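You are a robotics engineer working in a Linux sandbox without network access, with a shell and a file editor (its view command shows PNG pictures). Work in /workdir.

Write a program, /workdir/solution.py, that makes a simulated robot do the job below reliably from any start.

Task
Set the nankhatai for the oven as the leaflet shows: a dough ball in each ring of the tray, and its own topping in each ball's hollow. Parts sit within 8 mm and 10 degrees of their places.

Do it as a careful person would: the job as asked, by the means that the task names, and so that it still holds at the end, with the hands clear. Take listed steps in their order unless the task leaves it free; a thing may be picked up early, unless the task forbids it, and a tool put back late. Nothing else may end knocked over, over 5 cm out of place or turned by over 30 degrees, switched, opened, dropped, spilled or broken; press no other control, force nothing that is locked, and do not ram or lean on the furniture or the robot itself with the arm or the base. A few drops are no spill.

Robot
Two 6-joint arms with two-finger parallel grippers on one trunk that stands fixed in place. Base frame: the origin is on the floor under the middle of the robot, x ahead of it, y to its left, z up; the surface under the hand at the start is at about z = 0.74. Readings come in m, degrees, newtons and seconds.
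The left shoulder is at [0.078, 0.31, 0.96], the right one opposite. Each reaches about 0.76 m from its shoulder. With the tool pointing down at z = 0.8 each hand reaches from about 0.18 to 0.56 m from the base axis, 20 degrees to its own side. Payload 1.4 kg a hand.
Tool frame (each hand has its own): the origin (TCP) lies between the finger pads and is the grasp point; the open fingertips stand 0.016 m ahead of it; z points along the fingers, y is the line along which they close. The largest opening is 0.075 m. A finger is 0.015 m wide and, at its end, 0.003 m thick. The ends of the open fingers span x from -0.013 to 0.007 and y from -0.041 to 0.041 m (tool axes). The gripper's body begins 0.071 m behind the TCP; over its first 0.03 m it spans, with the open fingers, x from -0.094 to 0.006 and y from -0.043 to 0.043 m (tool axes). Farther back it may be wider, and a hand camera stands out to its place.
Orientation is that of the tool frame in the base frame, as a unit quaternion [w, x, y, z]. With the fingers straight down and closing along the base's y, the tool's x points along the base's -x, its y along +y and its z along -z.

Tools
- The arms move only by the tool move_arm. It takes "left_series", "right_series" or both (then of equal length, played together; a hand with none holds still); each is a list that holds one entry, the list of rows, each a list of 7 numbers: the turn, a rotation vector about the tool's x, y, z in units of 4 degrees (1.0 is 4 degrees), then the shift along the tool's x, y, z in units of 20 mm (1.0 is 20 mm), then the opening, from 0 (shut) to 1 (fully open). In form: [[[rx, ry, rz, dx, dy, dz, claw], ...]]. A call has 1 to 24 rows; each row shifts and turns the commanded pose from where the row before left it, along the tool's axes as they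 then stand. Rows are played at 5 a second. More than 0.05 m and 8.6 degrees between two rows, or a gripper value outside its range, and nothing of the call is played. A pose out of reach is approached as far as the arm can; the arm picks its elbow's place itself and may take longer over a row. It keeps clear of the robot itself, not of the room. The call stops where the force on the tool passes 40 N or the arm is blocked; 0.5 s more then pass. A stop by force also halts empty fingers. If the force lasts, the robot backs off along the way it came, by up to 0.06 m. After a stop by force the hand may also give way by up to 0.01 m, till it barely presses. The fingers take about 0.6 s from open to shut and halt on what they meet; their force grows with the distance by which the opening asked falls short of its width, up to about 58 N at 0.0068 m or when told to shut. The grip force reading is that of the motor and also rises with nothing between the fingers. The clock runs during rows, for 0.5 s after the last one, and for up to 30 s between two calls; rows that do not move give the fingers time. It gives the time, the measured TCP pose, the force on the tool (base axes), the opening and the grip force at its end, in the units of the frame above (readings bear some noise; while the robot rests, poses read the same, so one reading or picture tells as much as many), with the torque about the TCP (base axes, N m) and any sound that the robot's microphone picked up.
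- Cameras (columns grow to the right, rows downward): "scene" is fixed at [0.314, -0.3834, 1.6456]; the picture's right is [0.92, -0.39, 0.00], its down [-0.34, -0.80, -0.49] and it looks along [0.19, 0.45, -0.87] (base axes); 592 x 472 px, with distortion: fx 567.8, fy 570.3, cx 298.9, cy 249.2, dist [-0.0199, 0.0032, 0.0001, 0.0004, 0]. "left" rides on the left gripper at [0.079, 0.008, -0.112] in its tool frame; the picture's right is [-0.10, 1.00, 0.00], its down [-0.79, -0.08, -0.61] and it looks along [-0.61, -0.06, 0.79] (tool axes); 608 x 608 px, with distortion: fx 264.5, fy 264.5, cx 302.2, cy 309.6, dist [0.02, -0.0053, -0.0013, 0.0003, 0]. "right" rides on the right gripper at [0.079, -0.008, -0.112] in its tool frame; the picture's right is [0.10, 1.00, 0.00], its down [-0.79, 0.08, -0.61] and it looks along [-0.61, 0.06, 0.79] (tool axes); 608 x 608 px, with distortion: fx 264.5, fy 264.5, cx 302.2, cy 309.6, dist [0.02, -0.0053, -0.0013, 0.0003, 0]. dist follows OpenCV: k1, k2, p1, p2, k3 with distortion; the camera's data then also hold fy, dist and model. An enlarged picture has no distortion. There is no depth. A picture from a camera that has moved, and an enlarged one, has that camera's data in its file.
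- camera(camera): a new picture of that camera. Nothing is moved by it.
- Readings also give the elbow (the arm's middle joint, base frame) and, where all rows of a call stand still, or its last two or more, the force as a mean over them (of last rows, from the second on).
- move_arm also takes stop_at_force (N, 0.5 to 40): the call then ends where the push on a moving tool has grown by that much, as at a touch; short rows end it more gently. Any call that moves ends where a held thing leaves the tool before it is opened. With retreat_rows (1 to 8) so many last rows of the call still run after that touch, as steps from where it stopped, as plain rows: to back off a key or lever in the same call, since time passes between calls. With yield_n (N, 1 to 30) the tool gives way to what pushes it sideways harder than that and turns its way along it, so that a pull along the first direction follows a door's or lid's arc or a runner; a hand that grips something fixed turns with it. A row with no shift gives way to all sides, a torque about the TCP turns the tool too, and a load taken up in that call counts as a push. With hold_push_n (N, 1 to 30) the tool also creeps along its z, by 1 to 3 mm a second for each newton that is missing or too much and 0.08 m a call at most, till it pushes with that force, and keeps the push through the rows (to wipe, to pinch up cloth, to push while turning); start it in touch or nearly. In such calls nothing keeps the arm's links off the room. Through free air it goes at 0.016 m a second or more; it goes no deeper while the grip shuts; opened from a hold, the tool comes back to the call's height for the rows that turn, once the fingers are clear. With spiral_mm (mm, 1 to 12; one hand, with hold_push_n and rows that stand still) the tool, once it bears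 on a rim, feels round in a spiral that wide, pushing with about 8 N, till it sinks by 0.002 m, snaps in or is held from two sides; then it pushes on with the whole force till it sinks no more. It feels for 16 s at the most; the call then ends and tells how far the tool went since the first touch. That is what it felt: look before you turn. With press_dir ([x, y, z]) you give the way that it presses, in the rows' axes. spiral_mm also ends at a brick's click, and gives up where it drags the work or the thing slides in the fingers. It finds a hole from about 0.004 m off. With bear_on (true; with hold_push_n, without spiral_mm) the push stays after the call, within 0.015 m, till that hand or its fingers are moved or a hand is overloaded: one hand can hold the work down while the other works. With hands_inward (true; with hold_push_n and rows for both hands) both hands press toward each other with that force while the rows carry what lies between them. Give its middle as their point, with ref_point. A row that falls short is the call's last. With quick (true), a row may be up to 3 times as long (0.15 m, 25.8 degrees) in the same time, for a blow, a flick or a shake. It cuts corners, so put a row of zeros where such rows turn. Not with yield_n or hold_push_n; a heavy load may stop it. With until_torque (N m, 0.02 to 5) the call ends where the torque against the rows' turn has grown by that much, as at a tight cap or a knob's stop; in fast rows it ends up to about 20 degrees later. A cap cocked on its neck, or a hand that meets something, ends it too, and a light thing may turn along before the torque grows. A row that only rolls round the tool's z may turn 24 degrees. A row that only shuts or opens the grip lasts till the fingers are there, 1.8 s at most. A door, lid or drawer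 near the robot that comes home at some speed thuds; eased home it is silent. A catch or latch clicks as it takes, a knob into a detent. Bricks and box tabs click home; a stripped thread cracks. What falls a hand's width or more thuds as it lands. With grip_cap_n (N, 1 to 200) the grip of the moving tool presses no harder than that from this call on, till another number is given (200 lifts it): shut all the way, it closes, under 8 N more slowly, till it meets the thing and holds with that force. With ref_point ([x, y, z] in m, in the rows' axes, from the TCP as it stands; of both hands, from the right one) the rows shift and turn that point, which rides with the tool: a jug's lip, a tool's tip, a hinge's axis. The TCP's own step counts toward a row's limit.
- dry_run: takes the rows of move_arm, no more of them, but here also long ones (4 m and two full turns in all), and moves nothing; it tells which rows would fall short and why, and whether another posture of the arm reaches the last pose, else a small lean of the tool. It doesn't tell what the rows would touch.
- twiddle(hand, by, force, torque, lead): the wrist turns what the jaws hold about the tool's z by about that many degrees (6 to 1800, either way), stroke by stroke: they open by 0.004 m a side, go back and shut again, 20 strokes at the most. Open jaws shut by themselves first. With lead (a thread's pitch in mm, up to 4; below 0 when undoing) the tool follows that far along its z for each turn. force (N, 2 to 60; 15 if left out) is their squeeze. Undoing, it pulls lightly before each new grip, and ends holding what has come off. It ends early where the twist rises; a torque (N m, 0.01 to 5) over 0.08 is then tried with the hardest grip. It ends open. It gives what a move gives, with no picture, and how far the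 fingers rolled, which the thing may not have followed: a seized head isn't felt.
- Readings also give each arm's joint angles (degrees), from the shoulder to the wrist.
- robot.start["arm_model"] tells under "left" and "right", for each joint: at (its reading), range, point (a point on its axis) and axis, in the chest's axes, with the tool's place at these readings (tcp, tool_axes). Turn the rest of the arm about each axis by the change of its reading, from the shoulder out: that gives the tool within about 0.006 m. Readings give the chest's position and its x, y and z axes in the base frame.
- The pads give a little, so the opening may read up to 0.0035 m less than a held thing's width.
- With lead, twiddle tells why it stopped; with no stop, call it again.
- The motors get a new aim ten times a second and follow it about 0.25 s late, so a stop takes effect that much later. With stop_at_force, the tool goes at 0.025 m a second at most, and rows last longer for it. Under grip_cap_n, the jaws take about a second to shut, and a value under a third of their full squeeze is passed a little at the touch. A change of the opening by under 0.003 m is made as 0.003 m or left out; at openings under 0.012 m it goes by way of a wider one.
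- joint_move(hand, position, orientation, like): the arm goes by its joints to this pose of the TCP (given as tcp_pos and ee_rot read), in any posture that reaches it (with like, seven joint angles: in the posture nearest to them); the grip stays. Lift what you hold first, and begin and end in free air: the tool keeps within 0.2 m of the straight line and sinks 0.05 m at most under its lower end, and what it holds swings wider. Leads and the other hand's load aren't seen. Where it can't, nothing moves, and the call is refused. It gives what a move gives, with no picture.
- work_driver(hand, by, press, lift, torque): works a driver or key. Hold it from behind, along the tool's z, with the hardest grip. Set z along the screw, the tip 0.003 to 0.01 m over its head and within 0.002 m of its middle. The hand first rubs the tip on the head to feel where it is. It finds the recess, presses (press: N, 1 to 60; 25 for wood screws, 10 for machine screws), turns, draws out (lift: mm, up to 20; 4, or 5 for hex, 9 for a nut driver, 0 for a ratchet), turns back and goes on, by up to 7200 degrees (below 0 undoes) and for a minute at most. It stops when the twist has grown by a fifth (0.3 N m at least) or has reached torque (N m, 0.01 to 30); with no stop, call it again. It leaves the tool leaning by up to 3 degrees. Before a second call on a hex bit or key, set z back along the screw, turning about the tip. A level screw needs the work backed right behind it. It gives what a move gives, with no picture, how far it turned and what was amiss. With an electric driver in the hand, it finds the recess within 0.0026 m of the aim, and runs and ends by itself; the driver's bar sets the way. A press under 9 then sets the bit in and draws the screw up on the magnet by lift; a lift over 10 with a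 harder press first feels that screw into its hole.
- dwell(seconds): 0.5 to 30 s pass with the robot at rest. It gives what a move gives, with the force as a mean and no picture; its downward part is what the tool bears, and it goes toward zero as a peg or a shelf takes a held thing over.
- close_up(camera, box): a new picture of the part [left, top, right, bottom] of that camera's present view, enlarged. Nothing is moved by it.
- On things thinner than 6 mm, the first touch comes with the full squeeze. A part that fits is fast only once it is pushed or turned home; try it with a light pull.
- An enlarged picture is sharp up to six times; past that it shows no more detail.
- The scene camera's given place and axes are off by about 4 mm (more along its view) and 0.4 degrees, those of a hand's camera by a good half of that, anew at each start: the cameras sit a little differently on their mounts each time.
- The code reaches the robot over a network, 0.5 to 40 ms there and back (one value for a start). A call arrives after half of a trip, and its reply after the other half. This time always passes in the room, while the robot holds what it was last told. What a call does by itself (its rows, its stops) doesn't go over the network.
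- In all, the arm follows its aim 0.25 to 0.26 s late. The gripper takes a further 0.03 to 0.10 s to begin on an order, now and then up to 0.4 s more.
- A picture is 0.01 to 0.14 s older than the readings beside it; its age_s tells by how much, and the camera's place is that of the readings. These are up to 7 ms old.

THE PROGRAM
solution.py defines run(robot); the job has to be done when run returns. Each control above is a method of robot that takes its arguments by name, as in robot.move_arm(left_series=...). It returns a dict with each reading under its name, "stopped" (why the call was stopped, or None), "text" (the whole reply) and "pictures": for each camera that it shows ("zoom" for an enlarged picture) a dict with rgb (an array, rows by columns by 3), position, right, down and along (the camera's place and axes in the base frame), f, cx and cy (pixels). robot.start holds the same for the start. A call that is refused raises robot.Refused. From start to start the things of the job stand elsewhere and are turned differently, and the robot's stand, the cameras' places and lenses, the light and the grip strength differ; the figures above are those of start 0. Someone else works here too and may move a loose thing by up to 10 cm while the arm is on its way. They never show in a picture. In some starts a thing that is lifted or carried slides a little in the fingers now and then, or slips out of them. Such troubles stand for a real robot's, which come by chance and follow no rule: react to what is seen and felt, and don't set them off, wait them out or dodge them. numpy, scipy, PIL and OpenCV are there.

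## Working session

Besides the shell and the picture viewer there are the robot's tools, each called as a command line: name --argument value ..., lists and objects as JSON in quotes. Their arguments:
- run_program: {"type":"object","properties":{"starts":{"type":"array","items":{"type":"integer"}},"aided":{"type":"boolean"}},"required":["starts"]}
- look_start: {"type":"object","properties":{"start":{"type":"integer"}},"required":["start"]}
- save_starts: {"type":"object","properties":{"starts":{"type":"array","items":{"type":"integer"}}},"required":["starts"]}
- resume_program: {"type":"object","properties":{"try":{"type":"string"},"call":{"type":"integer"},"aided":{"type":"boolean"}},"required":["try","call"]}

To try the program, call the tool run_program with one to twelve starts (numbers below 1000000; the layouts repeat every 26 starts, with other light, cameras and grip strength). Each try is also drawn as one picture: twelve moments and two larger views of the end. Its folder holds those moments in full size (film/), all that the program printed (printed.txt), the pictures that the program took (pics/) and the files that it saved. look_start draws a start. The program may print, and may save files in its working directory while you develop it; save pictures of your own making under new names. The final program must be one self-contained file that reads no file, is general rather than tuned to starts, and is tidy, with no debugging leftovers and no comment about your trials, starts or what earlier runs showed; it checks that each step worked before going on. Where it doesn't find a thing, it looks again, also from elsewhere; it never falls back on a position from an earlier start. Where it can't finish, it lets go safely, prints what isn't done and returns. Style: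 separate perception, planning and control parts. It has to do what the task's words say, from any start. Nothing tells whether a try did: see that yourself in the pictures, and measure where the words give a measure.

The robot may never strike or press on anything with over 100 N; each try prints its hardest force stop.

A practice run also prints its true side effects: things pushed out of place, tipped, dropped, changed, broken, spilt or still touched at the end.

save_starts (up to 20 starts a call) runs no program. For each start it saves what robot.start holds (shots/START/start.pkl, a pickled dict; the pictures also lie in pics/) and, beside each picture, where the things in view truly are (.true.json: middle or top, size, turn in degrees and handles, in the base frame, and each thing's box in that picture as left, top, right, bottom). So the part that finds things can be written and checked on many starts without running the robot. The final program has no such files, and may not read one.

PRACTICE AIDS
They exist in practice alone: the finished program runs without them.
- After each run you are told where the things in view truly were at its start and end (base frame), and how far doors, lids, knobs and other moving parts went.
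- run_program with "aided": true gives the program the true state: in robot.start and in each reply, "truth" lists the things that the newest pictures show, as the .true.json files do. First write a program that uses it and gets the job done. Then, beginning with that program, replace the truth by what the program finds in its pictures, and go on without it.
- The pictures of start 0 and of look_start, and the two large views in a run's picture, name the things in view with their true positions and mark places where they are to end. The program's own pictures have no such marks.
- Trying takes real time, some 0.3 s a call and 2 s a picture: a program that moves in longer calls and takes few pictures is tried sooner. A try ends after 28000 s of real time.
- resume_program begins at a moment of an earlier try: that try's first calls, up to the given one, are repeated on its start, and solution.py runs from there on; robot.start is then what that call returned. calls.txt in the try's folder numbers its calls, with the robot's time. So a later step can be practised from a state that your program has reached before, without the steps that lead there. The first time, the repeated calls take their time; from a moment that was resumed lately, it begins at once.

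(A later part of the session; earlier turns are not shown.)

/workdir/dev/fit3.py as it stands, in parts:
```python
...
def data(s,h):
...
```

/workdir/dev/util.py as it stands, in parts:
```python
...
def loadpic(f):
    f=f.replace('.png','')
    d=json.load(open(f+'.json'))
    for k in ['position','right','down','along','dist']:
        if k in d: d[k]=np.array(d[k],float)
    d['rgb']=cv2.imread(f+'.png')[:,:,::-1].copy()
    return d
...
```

View /workdir/viz/a.png

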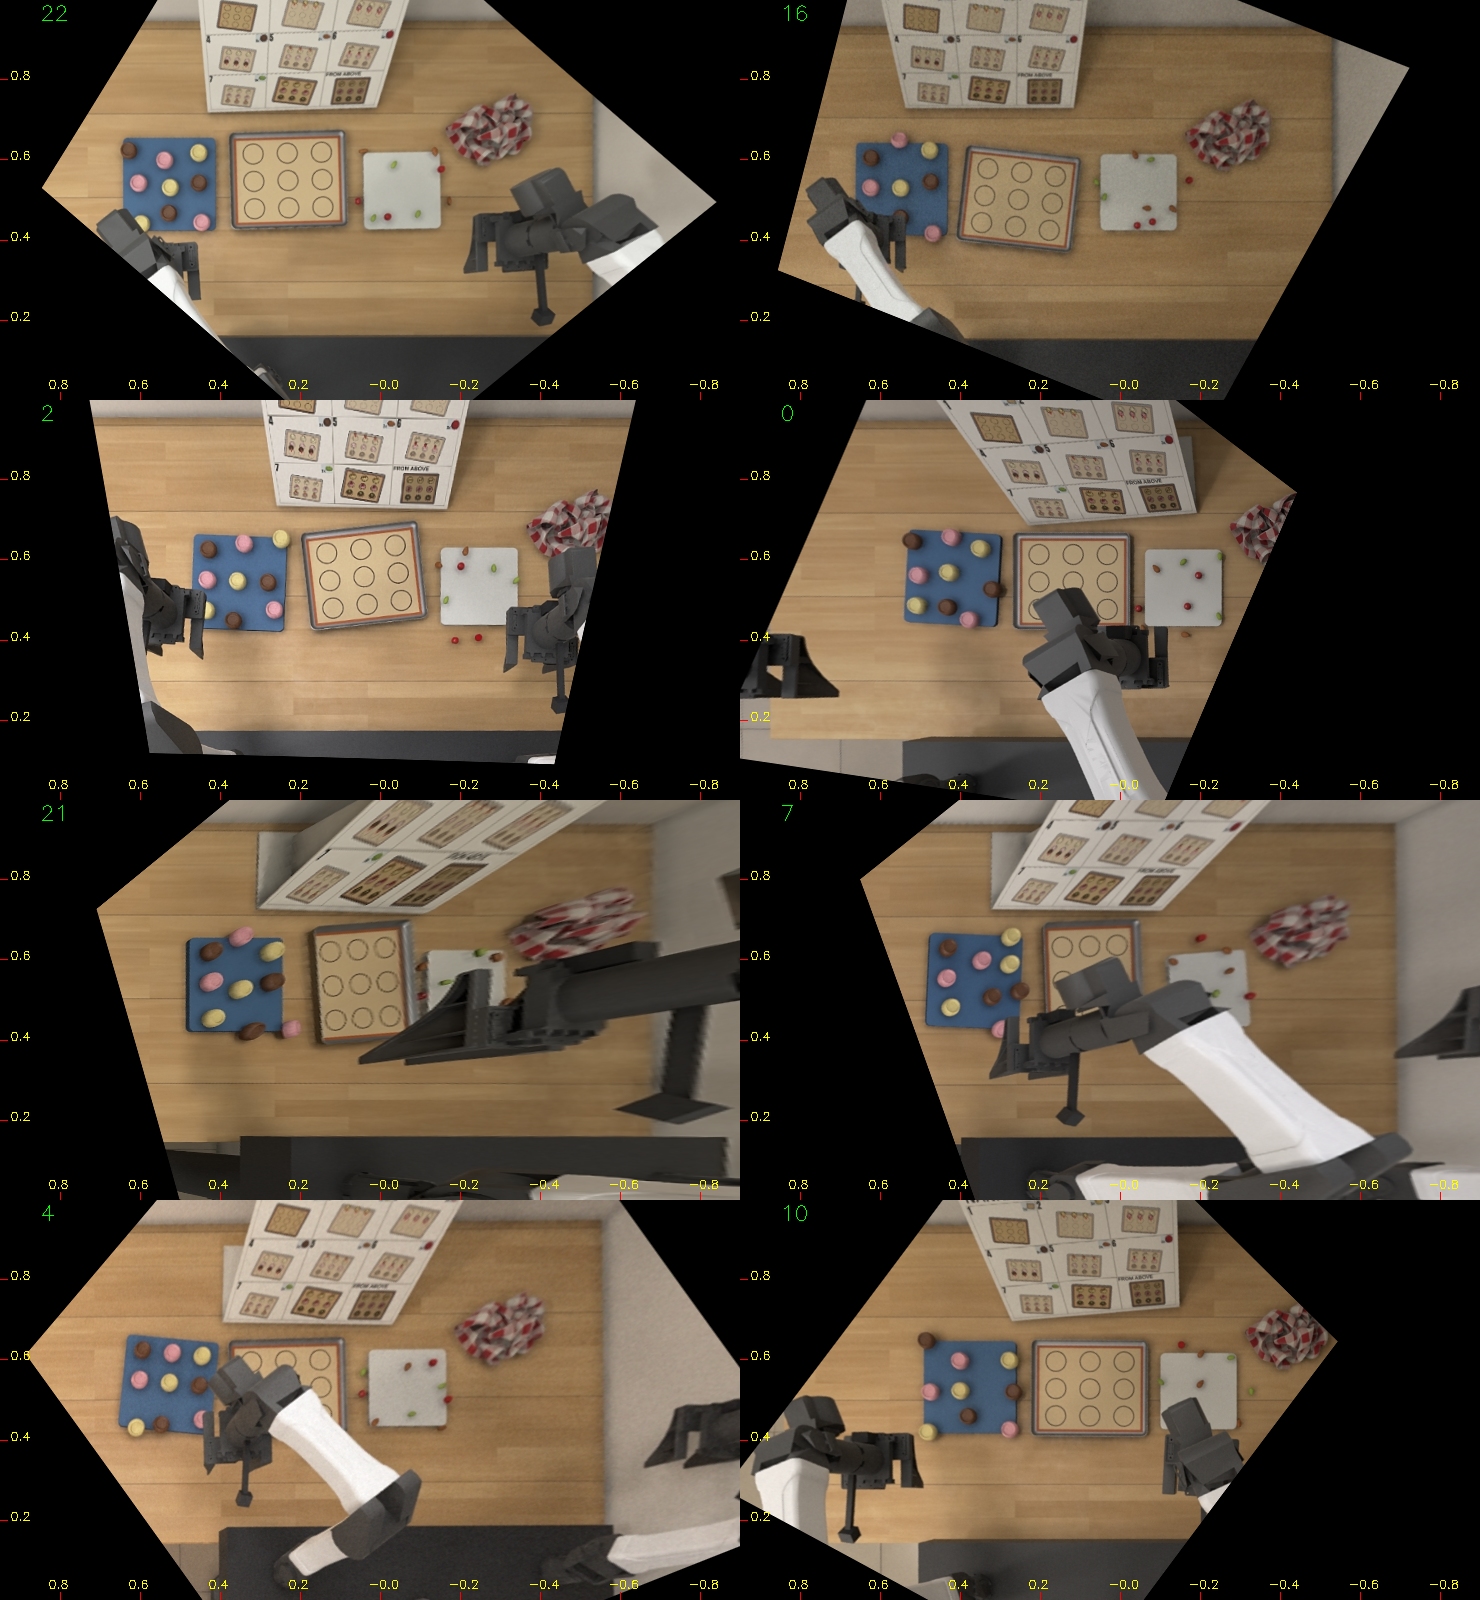

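```bash
mkdir -p /workdir/src; cd /workdir/src; df -h /workdir | tail -1; du -sh /workdir/runs
cat > a_base.py <<'EOF'
"""Sets nankhatai for the oven: a dough ball in each ring of the tray, then a topping in each hollow.

Parts, in order: geometry and known shapes, arm model, perception, planning, control, the job.
Lengths are in metres and angles in radians; poses are 4 x 4 matrices in the base frame.
"""
from dataclasses import dataclass, field

import cv2
import numpy as np
from scipy.optimize import least_squares
from scipy.spatial.transform import Rotation

MM = 0.001
DEG = np.pi / 180
UP = np.array([0.0, 0.0, 1.0])


# ======================================================================================
# Geometry
# ======================================================================================

def turn(axis, angle):
    """Rotation matrices about one coordinate axis."""
    i, j = [(1, 2), (2, 0), (0, 1)][axis]
    matrix = np.zeros(np.shape(angle) + (3, 3))
    matrix[..., axis, axis] = 1
    matrix[..., i, i] = matrix[..., j, j] = np.cos(angle)
    matrix[..., j, i] = np.sin(angle)
    matrix[..., i, j] = -np.sin(angle)
    return matrix


def spin(vector):
    """Rotation matrices of rotation vectors."""
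    vector = np.array(vector, float)
    return Rotation.from_rotvec(vector.reshape(-1, 3)).as_matrix().reshape(vector.shape + (3,))


def rotation_between(start, end):
    """Rotation vectors (base axes) that turn the poses `start` into the poses `end`."""
    relative = end[..., :3, :3] @ np.swapaxes(start[..., :3, :3], -1, -2)
    return Rotation.from_matrix(relative.reshape(-1, 3, 3)).as_rotvec().reshape(relative.shape[:-1])


def frame(rotation=np.eye(3), position=(0.0, 0.0, 0.0)):
    pose = np.zeros(np.broadcast_shapes(np.shape(rotation)[:-2], np.shape(position)[:-1]) + (4, 4))
    pose[..., :3, :3], pose[..., :3, 3], pose[..., 3, 3] = rotation, position, 1
    return pose


def inverse(pose):
    back = np.swapaxes(pose[..., :3, :3], -1, -2)
    return frame(back, -(back @ pose[..., :3, 3:])[..., 0])


def apply(pose, points):
    """Points of a pose's frame in the outer frame: many points for each pose, or one point."""
    points = np.asarray(points, float)
    if points.ndim == 1:
        return pose[..., :3, :3] @ points + pose[..., :3, 3]
    offset = pose[:3, 3] if pose.ndim == 2 else pose[..., None, :3, 3]
    return points @ np.swapaxes(pose[..., :3, :3], -1, -2) + offset


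def shifted(pose, offset):
    return frame(pose[..., :3, :3], pose[..., :3, 3] + offset)


def nudged(pose, change):
    """The pose shifted by change[:3] and turned about its own origin by change[3:], in base axes."""
    return frame(spin(change[3:]) @ pose[:3, :3], pose[:3, 3] + change[:3])


def difference(start, end):
    """The six numbers by which `nudged` takes `start` to `end`."""
    return np.concatenate([end[..., :3, 3] - start[..., :3, 3], rotation_between(start, end)], -1)


def length(vectors):
    return np.linalg.norm(vectors, axis=-1)


def unit(vectors):
    return vectors / np.maximum(length(vectors), 1e-12)[..., None]


def heading(angle):
    return np.stack([np.cos(angle), np.sin(angle), np.zeros_like(angle)], -1)


def bearing(vector):
    return np.arctan2(vector[..., 1], vector[..., 0])


def wrap(angle, period=2 * np.pi):
    return (angle + period / 2) % period - period / 2


def combinations(*values):
    """Every combination of the given values, as one flat array for each argument."""
    return [grid.ravel() for grid in np.meshgrid(*values, indexing="ij")]


def hand_rotation(yaw, pitch, roll=0.0):
    """Fingers down, leaning toward the heading `yaw` by `pitch`; `roll` slopes the closing line."""
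    return turn(2, yaw) @ turn(0, roll) @ turn(1, -np.asarray(pitch)) @ np.diag([-1.0, 1.0, -1.0])

EOF
cat > c_model.py <<'EOF'

# ======================================================================================
# Arm model
# ======================================================================================

JOINT_LIMITS = DEG * np.array([[-148, -88, 2, -88, 2, -118], [173, 118, 175, 88, 178, 118]])
SHOULDER_OFFSET, UPPER_ARM, FOREARM, FOREARM_OFFSET, WRIST_LINK = 0.02, 0.264, 0.245, 0.06, 0.0741
WRIST_TO_TOOL = np.array([0.044, 0.0, 0.1663])
LEAST_ELBOW = 33 * DEG      # with a straighter elbow the hand is no longer where it is read
GEAR_PLAY = 0.16 * DEG
OPEN = 0.075
FINGERTIP = np.array([0.0, 0.0, 0.016])
CAMERA_MOUNTS = {"left": frame(spin([-0.4963, -0.5472, 1.6009]), [0.0798, 0.0078, -0.1131]),
                 "right": frame(spin([-0.5336, -0.4834, 1.4151]), [0.0793, -0.0076, -0.1114])}

# What the readings may be wrong by, as (expected, spread): joint zeros, sag per N m, gear play,
# slack that gravity takes up, the camera's mount and the arm's foot.
ARM_ERRORS = {
    "zero": (np.zeros(6), DEG * np.array([1.5, 2, 2, 3, 2, 3])),
    "sag": (DEG * np.array([0, 0.04, 0.02, 0.24, 0.22, 0]), DEG * np.array([0, 0.03, 0.05, 0.15, 0.2, 0])),
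    "play": (DEG * np.array([-0.15, -0.05, 0, -0.01, -0.04, -0.03]), DEG * np.full(6, 0.04)),
    "slack": (DEG * np.array([0, 0, 0, 0.11, 0.11, 0]), DEG * np.array([0, 0, 0, 0.05, 0.05, 0])),
    "mount": (np.zeros(6), np.r_[[4 * MM] * 3, [0.3 * DEG] * 3]),
    "foot": (np.zeros(6), np.r_[[15 * MM] * 3, [1.5 * DEG] * 3]),
}


class ArmModel:
    """Kinematics of one arm, with the errors of its readings as far as they have been measured."""

    def __init__(self, side):
        self.sign = -1 if side == "left" else 1
        self.foot = np.array([0.06, -0.3 * self.sign, 0.96])
        self.nominal_mount = CAMERA_MOUNTS[side]
        self.mount = self.nominal_mount         # the camera in the frame of the real fingertips
        self.sightings = []
        self._set_errors(np.zeros(6 * len(ARM_ERRORS)))

    def forward(self, joints):
        """The tool's pose of an arm without errors."""
        swing, upper = self.sign * joints[..., 0], joints[..., 1]
        fore = upper + joints[..., 2]
        wrist = fore + joints[..., 3]
        out = (SHOULDER_OFFSET + UPPER_ARM * np.sin(upper) + FOREARM * np.sin(fore)
               - FOREARM_OFFSET * np.cos(fore) + WRIST_LINK * np.sin(wrist))
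        up = (UPPER_ARM * np.cos(upper) + FOREARM * np.cos(fore) + FOREARM_OFFSET * np.sin(fore)
              + WRIST_LINK * np.cos(wrist))
        rotation = (turn(2, swing) @ turn(1, wrist) @ turn(0, self.sign * (joints[..., 4] - np.pi / 2))
                    @ turn(2, self.sign * joints[..., 5]))
        centre = self.foot + np.stack([out * np.cos(swing), out * np.sin(swing), up], -1)
        return frame(rotation, centre + rotation @ WRIST_TO_TOOL)

    def backward(self, pose, least_elbow=0.0):
        """Joints of an arm without errors; for a pose that is too far, those that come nearest."""
        centre = apply(pose, -WRIST_TO_TOOL) - self.foot
        swing = bearing(centre)
        local = turn(2, -swing) @ pose[..., :3, :3]
        wrist = np.arctan2(local[..., 0, 2], local[..., 2, 2]) % (2 * np.pi)
        out = length(centre[..., :2]) - SHOULDER_OFFSET - WRIST_LINK * np.sin(wrist)
        up = centre[..., 2] - WRIST_LINK * np.cos(wrist)
        link, crook = np.hypot(FOREARM, FOREARM_OFFSET), np.arctan2(FOREARM_OFFSET, FOREARM)
        bend = np.arccos(np.clip((out ** 2 + up ** 2 - UPPER_ARM ** 2 - link ** 2) / (2 * UPPER_ARM * link), -1, 1))
        bend = np.maximum(bend, least_elbow - crook)
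        upper = np.arctan2(out, up) - np.arctan2(link * np.sin(bend), UPPER_ARM + link * np.cos(bend))
        return np.stack([self.sign * swing, upper, bend + crook, wrist - upper - bend - crook,
                         np.pi / 2 - self.sign * np.arcsin(np.clip(local[..., 1, 2], -1, 1)),
                         self.sign * np.arctan2(local[..., 1, 0], local[..., 1, 1])], -1)

    def camera_pose(self, joints, play):
        """Where the camera really is when these joints are read."""
        return self._base @ self.forward(joints + self._joint_errors(joints, play)) @ self._camera

    def tool_pose(self, joints, play):
        """Where the fingers really are when these joints are read."""
        return self.camera_pose(joints, play) @ inverse(self.mount)

    def joints_for(self, pose, play=0.0):
        """The joint readings at which the fingers really have this pose."""
        real = self.backward(inverse(self._base) @ pose @ self.mount @ inverse(self._camera), 22 * DEG)
        joints = real - self._joint_errors(real, play)
        return real - self._joint_errors(joints, play)

    def reach_margin(self, pose):
        """By what angle the arm stays inside its ranges at this pose; negative if it cannot get there."""
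        real, read = self.backward(pose), self.joints_for(pose)
        ranges = np.minimum(np.minimum(real, read) - JOINT_LIMITS[0], JOINT_LIMITS[1] - np.maximum(real, read))
        return np.minimum(ranges.min(-1) - 3 * DEG,
                          np.minimum(real[..., 2] - LEAST_ELBOW, read[..., 2] - LEAST_ELBOW + 7 * DEG))

    def learn(self, joints, play, camera, covariance):
        """Refits the errors to one more sighting: a camera pose that was measured at these joints."""
        covariance = covariance + np.diag(np.r_[[0.25 * MM] * 3, [0.04 * DEG] * 3] ** 2)
        self.sightings.append((joints, play, camera, np.linalg.inv(np.linalg.cholesky(covariance))))
        joints, play, cameras, weights = map(np.array, zip(*self.sightings))

        def misfit(errors):
            self._set_errors(errors)
            off = (weights @ difference(self.camera_pose(joints, play), cameras)[..., None])[..., 0]
            size = np.maximum((off ** 2).sum(1, keepdims=True) / 30, 1e-9)
            return np.r_[(off * np.sqrt(np.log1p(size) / size if len(off) > 6 else 1)).ravel(), errors]

        self._set_errors(least_squares(misfit, self._errors, max_nfev=30).x)

    def _set_errors(self, errors):
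        self._errors = errors
        self._error = {name: expected + spread * values
                       for (name, (expected, spread)), values in zip(ARM_ERRORS.items(), errors.reshape(-1, 6))}
        at_foot = frame(position=self.foot)
        self._base = nudged(at_foot, self._error["foot"]) @ inverse(at_foot)
        self._camera = nudged(self.nominal_mount, self._error["mount"])

    def _joint_errors(self, joints, play):
        upper, fore, wrist = np.moveaxis(np.cumsum(joints[..., 1:4], -1), -1, 0)
        torque = np.zeros_like(joints)
        torque[..., 4] = -0.65 * np.cos(joints[..., 4]) * np.cos(wrist)
        torque[..., 3] = (1.06 + 0.65 * np.sin(joints[..., 4])) * np.sin(wrist)
        torque[..., 2] = torque[..., 3] + 20.1 * (FOREARM * np.sin(fore) - FOREARM_OFFSET * np.cos(fore))
        torque[..., 1] = torque[..., 2] + 31.9 * UPPER_ARM * np.sin(upper)
        error = self._error
        return error["zero"] + error["sag"] * torque + error["play"] * play + error["slack"] * np.tanh(torque / 0.06)

EOF
cat > b_shapes.py <<'EOF'

# ======================================================================================
# Known shapes
# ======================================================================================

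TABLE_Z, LINER_Z, BOARD_Z, RIM_Z = 0.740, 0.742, 0.748, 0.753
TRAY_SIZE = np.array([0.29, 0.24])
RING_RADIUS = 0.0249
# Ring centres in the tray's frame, far row first; x runs along the rows, to the right.
RINGS = np.array([[0.08505 * column, 0.06805 * row, 0.0] for row in (1, 0, -1) for column in (-1, 0, 1)])

EOF
cat > d_percept.py <<'EOF'

# ======================================================================================
# Perception
# ======================================================================================

class Picture:
    """A picture together with its camera's pose."""

    def __init__(self, data, pose=None):
        self.rgb = np.asarray(data["rgb"], np.float32)
        self.focal = np.array([data["f"], data.get("fy", data["f"])])
        self.centre = np.array([data["cx"], data["cy"]])
        self.distortion = np.array(data.get("dist", np.zeros(5)), float)
        if pose is None:
            axes = np.array([data["right"], data["down"], data["along"]], float).T
            pose = frame(Rotation.from_matrix(axes).as_matrix(), data["position"])
        self.pose = pose

    def project(self, points):
        """Pixels (column, row) of points."""
        local = apply(inverse(self.pose), points)
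        x, y = np.moveaxis(local[..., :2] / np.maximum(local[..., 2:], 1e-3), -1, 0)
        k1, k2, p1, p2, k3 = self.distortion
        r2 = np.minimum(x * x + y * y, 4)
        gain = 1 + r2 * (k1 + r2 * (k2 + r2 * k3))
        return self.centre + self.focal * np.stack([x * gain + 2 * p1 * x * y + p2 * (r2 + 2 * x * x),
                                                    y * gain + 2 * p2 * x * y + p1 * (r2 + 2 * y * y)], -1)

    def sample(self, points):
        """Colours at a two-dimensional array of points; black outside the picture."""
        return cv2.remap(self.rgb, self.project(points).astype(np.float32), None, cv2.INTER_LINEAR)


class Grid:
    """Square cells over a part of the table; rows run along x and columns along y."""

    def __init__(self, low, high, cell=MM):
        self.low, self.cell = np.array(low, float), cell
        self.shape = tuple(np.ceil((np.array(high) - self.low) / cell).astype(int))

    def points(self, z):
        cells = np.stack(np.indices(self.shape), -1)
        return np.dstack([self.place(cells), np.full(self.shape, z)])

    def place(self, cells):
        return self.low + self.cell * np.asarray(cells)

    def cells(self, points):
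        cells = np.rint((points[..., :2] - self.low) / self.cell).astype(int)
        return np.clip(cells[..., 0], 0, self.shape[0] - 1), np.clip(cells[..., 1], 0, self.shape[1] - 1)


def disc(radius):
    """A round kernel; the radius is in pixels."""
    steps = np.arange(-int(radius), int(radius) + 1)
    return (np.hypot(steps[:, None], steps) <= radius + 0.01).astype(np.uint8)


def band_mean(image, inner, outer):
    """The mean of an image over the ring between two radii (pixels) round every pixel."""
    steps = np.arange(-int(outer), int(outer) + 1)
    radius = np.hypot(steps[:, None], steps)
    kernel = ((radius >= inner) & (radius <= outer)).astype(np.float32)
    return cv2.filter2D(image.astype(np.float32), -1, kernel / kernel.sum(), borderType=cv2.BORDER_CONSTANT)


def tray_pose(x, y, yaw):
    """The tray's frame on the liner. It looks alike after a half turn: its x is taken to the right."""
    return frame(turn(2, wrap(yaw + 100 * DEG, np.pi) - 100 * DEG), [x, y, LINER_Z])


def search_tray(picture, expected=None):
    """The rough pose of the tray by its printed rings, and how many of them show."""
    grid = Grid((0.28, -0.3), (0.76, 0.58))
    view = picture.sample(grid.points(LINER_Z))
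    paper = cv2.morphologyEx(view, cv2.MORPH_CLOSE, disc(4))
    ink = np.clip(5 * (1 - view[..., 0] / (paper[..., 0] + 1)) - 0.5, 0, 1) * (paper[..., 0] > 1.15 * paper[..., 2])
    radius = RING_RADIUS / grid.cell
    rings = 3 * band_mean(ink, radius - 3, radius + 3) - 3 * band_mean(ink, radius + 5, radius + 10)
    rings = np.clip(cv2.GaussianBlur(cv2.dilate(rings, disc(5)), (0, 0), 3), 0, 0.6)[::2, ::2] / 0.6
    padded = np.pad(rings, 60)
    places = grid.points(LINER_Z)[::2, ::2]
    doubt = 0 if expected is None else (length(places - expected[:3, 3]) / 0.06) ** 2
    best = (-np.inf, 0, None)
    for yaw in DEG * np.arange(-180, 0, 2):
        steps = 60 + np.rint(RINGS @ turn(2, yaw).T / (2 * grid.cell)).astype(int)
        count = sum(padded[i:i + rings.shape[0], j:j + rings.shape[1]] for i, j, _ in steps)
        score = count - doubt
        if expected is not None:
            score = score - (wrap(yaw - bearing(expected[:3, 0]), np.pi) / (15 * DEG)) ** 2
        cell = np.unravel_index(score.argmax(), score.shape)
        if score[cell] > best[0]:
            best = (score[cell], count[cell], tray_pose(*places[cell][:2], yaw))
    return best[2], best[1]


def trace_rings(picture, tray, reach):
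    """Points on the printed rings, searched for within `reach` of where the tray's pose puts them.

    Gives their rays in the camera's frame, their rings' numbers and the pixels to a metre there.
    """
    offsets = np.linspace(-reach, reach, 41)
    spokes = heading(np.linspace(0, 2 * np.pi, 48, endpoint=False))
    lines = RINGS[:, None, None] + spokes[None, :, None] * (RING_RADIUS + offsets)[:, None]
    lines = apply(tray, lines.reshape(-1, len(offsets), 3))
    colours = picture.sample(lines)
    light = colours[..., 0] + colours[..., 1]
    inside, outside, darkest = light[:, :4].mean(1), light[:, -4:].mean(1), light.min(1)
    paper = np.minimum(inside, outside)
    ink = np.maximum((0.75 * paper + 0.25 * darkest)[:, None] - light, 0) + 1e-9
    middle = ink @ offsets / ink.sum(1)
    spread = np.sqrt((ink * (offsets - middle[:, None]) ** 2).sum(1) / ink.sum(1))
    scale = length(picture.project(lines[:, -1]) - picture.project(lines[:, 0])) / (2 * reach)
    good = ((darkest < 0.8 * paper) & (abs(inside - outside) < 0.15 * paper) & (paper > 100)
            & (spread < np.hypot(0.9 * MM, 0.6 / np.maximum(scale, 1))) & (scale > 300)
            & (colours[:, 0, 0] > 1.15 * colours[:, 0, 2]))
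    points = lines[:, 0] + (lines[:, -1] - lines[:, 0]) * ((middle + reach) / (2 * reach))[:, None]
    return apply(inverse(picture.pose), points[good]), np.nonzero(good)[0] // len(spokes), scale[good]


def fit_rings(picture, tray, camera_doubt, reaches=(8 * MM, 8 * MM, 4 * MM, 3 * MM)):
    """The camera's pose that makes the picture show the rings on `tray`, with its covariance, or None.

    `camera_doubt` gives six spreads by which the picture's own pose may be off.
    """
    given, change = picture.pose, np.zeros(6)
    centres = apply(tray, RINGS)
    for reach in reaches:
        picture.pose = nudged(given, change * camera_doubt)
        rays, numbers, scale = trace_rings(picture, tray, reach)
        picture.pose = given
        if len(rays) < 50:
            return None

        def misfit(trial):
            camera = nudged(given, trial * camera_doubt)
            way = rays @ camera[:3, :3].T
            points = camera[:3, 3] + way * ((LINER_Z - camera[2, 3]) / way[:, 2:])
            return np.r_[(length(points - centres[numbers]) - RING_RADIUS) * scale / 0.4, trial]

        fit = least_squares(misfit, change, loss="soft_l1")
        change = fit.x
    if np.median(abs(fit.fun)) > 0.8 or (np.bincount(numbers) >= 8).sum() < 3:
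        return None
    return nudged(given, change * camera_doubt), np.linalg.inv(fit.jac.T @ fit.jac) * np.outer(camera_doubt, camera_doubt)


def sight_camera(picture, tray):
    """The pose of a camera that may be some degrees off, measured on the rings of the tray."""
    seen, count = search_tray(picture, tray)
    if count < 2.5:
        return None
    if seen[:3, 0] @ tray[:3, 0] < 0:
        seen = seen @ frame(turn(2, np.pi))
    picture.pose = tray @ inverse(seen) @ picture.pose
    return fit_rings(picture, tray, np.r_[[40 * MM] * 3, [8 * DEG] * 3])


def measure_tray(picture, guess):
    """The tray's pose as a well-placed camera sees it near a guess, or None."""
    fit = fit_rings(picture, guess, np.r_[[10 * MM] * 2, 3 * MM, [0.3 * DEG] * 2, 3 * DEG])
    if fit is None:
        return None
    seen = picture.pose @ inverse(fit[0]) @ guess
    eye = picture.pose[:3, 3]
    place = eye + (seen[:3, 3] - eye) * (LINER_Z - eye[2]) / (seen[2, 3] - eye[2])
    return frame(turn(2, bearing(seen[:3, 0])), place)


FINGER_APEX = np.array([0.0065, 0.0016, 0.0144])    # seen from the camera; y is counted from the pad


def find_finger_apexes(picture, opening):
    """Where both fingertips show against a bright ground, in a picture posed in the tool's frame."""
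    along = np.linspace(9 * MM, -9 * MM, 361)[:, None, None] * np.array([0.86, 0.0, 0.51])
    across = np.linspace(-8 * MM, 8 * MM, 321)[None, :, None] * np.array([0.0, 1.0, 0.0])
    apexes = []
    for side in (-1, 1):
        points = FINGER_APEX * [1, side, 1] + [0, side * opening / 2, 0] + along + across
        red = cv2.GaussianBlur(picture.sample(points)[..., 0], (0, 0), 2)
        dark, ground = np.percentile(red, 5), np.median(red[:40])
        _, labels, stats, _ = cv2.connectedComponentsWithStats((red < (dark + ground) / 2).astype(np.uint8))
        if ground < 1.5 * dark or len(stats) < 2:
            return None
        finger = labels == 1 + stats[1:, cv2.CC_STAT_AREA].argmax()
        top = np.argmax(finger.sum(1) >= 12)
        if not 20 < top < 320 or not 20 < finger[top + 20].sum() < 120:
            return None
        apexes.append(points[top, finger[top + 20]].mean(0))
    return np.array(apexes)


def camera_on_fingers(mount, openings, apexes):
    """The camera's pose in the fingers' frame, from fingertips seen at several openings through `mount`."""
    scale = np.polyfit(openings, apexes[:, 1, 1] - apexes[:, 0, 1], 1)[0]
    return frame(mount[:3, :3], FINGER_APEX * [1, 0, 1] - (apexes.mean((0, 1)) - mount[:3, 3]) / scale)

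EOF
cat > ../dev/t_rings.py <<'EOF'
import sys,pickle,json,time
sys.path.insert(0,'/workdir/dev')
exec(''.join(open('/workdir/src/'+f).read() for f in ('a_base.py','b_shapes.py','c_model.py','d_percept.py')))
from util import loadpic
np.set_printoptions(precision=2,suppress=True,linewidth=200)
for s in range(26):
    p=Picture(loadpic(f'/workdir/shots/{s}/pics/000_scene'));t=json.load(open(f'/workdir/shots/{s}/pics/000_scene.true.json'))['things'][0]
    t0=time.time();T,c=search_tray(p);M=measure_tray(p,T)
    print(s,round(c,1),(T[:2,3]-t['centre'][:2])*1000,round(bearing(T[:3,0])/DEG-t['yaw'],1),None if M is None else ((M[:2,3]-t['centre'][:2])*1000,round(bearing(M[:3,0])/DEG-t['yaw'],1)),round(time.time()-t0,1))
for s in (1,18):
    st,log=pickle.load(open(f'/workdir/runs/007_start{s}/log.pkl','rb'));t=[t for t in st['truth'] if 'tray' in t['name']][0];tray=tray_pose(*t['centre'][:2],t['yaw']*DEG)
    for h in ('left','right'):
        m=ArmModel(h);out=[]
        for l in [l for l in log if 'cmd' in l and l['h']==h][:24]:
            q=np.radians(l['r'][h+'_joint angles'])[[0,1,3,4,5,6]];w=np.sign(q-l['qp'])
            if m.reach_margin(m.tool_pose(q,w))<0: continue
            P=m.camera_pose(q,w);f=sight_camera(Picture(l['pic'],P),tray)
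            if f is None: out.append(-1);continue
            tip=inverse(m.mount)[:3,3];out.append(length(apply(P,tip)-apply(f[0],tip))*1000);m.learn(q,w,*f)
        print(s,h,np.array(out))
EOF
cd ../dev; time python t_rings.py
```

```text
/dev/vda        252G  2.6G   79G   4% /
1.1G	/workdir/runs
0 8.0 [10. -5.] 0.0 (array([ 5.93, -7.69]), np.float64(-0.1)) 0.2
1 9.0 [ 0. -5.] -4.0 (array([ 1.67, -4.64]), np.float64(-0.3)) 0.2
2 9.0 [9. 6.] -4.0 (array([9.24, 7.14]), np.float64(0.5)) 0.2
3 9.0 [-5. -4.] -3.0 (array([-2.16, -2.34]), np.float64(-0.2)) 0.2
4 4.7 [  3. -16.] -1.0 (array([  2.76, -12.09]), np.float64(0.5)) 0.2
5 9.0 [ 4. -5.] -4.0 (array([ 4.41, -3.95]), np.float64(0.2)) 0.2
6 9.0 [0. 1.] -4.0 (array([1.01, 2.4 ]), np.float64(0.1)) 0.2
7 4.3 [84. -2.] -2.0 (array([84.67,  1.1 ]), np.float64(-0.1)) 0.2
8 7.1 [ 4. 89.] 0.0 (array([ 0.59, 93.45]), np.float64(-0.1)) 0.2
9 9.0 [-3.  2.] -3.0 (array([0.6 , 3.22]), np.float64(-0.0)) 0.2
10 9.0 [-5.  4.] -4.0 (array([-2.3 ,  4.03]), np.float64(-0.4)) 0.2
11 3.3 [ 142. -121.] -85.0 None 0.1
12 9.0 [-4. -1.] -3.0 (array([-0.42,  0.99]), np.float64(0.3)) 0.1
13 9.0 [-6. -3.] -4.0 (array([-2.13, -3.35]), np.float64(-0.7)) 0.1
14 9.0 [-2.  1.] -4.0 (array([-0.13,  2.19]), np.float64(-0.1)) 0.1
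15 9.0 [3. 2.] -3.0 (array([3.67, 2.96]), np.float64(0.9)) 0.1
16 9.0 [-7.  4.] -4.0 (array([-5. ,  4.9]), np.float64(-0.5)) 0.2
17 6.7 [-20.  87.] 2.0 (array([-13.52,  90.35]), np.float64(0.3)) 0.1
18 4.9 [-10.  94.] 3.0 (array([-5.62, 95.11]), np.float64(0.3)) 0.2
19 7.5 [4. 7.] 0.0 (array([4.26, 7.18]), np.float64(0.1)) 0.1
20 3.6 [   5. -263.] -1.0 None 0.1
21 9.0 [ 2. -0.] -2.0 (array([ 2.12, -1.07]), np.float64(0.4)) 0.2
22 9.0 [2. 7.] -3.0 (array([5.45, 6.42]), np.float64(0.5)) 0.2
23 5.6 [-1.  6.] 0.0 (array([0.19, 2.21]), np.float64(-0.1)) 0.2
24 9.0 [-6.  5.] -4.0 (array([-4.27,  6.65]), np.float64(-0.6)) 0.2
25 9.0 [7. 7.] -5.0 (array([6.95, 7.08]), np.float64(-0.2)) 0.2
1 left [16.99  4.6   2.84  2.34  1.66  1.47  1.16  0.66  1.12  0.71  0.64  0.28  0.58  0.79  0.53  0.73  0.68  0.43  0.44]
1 right [11.54  7.1   1.66  2.51  2.05  0.75  0.52  0.65  0.91  0.6   0.67  0.38  1.06  0.29  0.71  0.84  0.65  0.85  0.44  0.19]
18 left [4.25 0.85 1.48 0.84 3.92 1.13 1.31 0.59 1.08 0.8  0.53 1.67 1.04 0.66 0.47 0.66 0.87 1.5  0.97 0.28 0.51 0.39 0.96 0.52]
18 right [9.54 3.14 3.78 4.11 1.18 1.24 1.59 0.82 0.4  0.96 0.8  0.46 0.91 0.68 0.44 0.7  0.49 0.36 0.4  0.62 0.37 0.81 0.68 0.43]
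real	0m26.190s
user	0m24.720s
sys	0m1.889s
```

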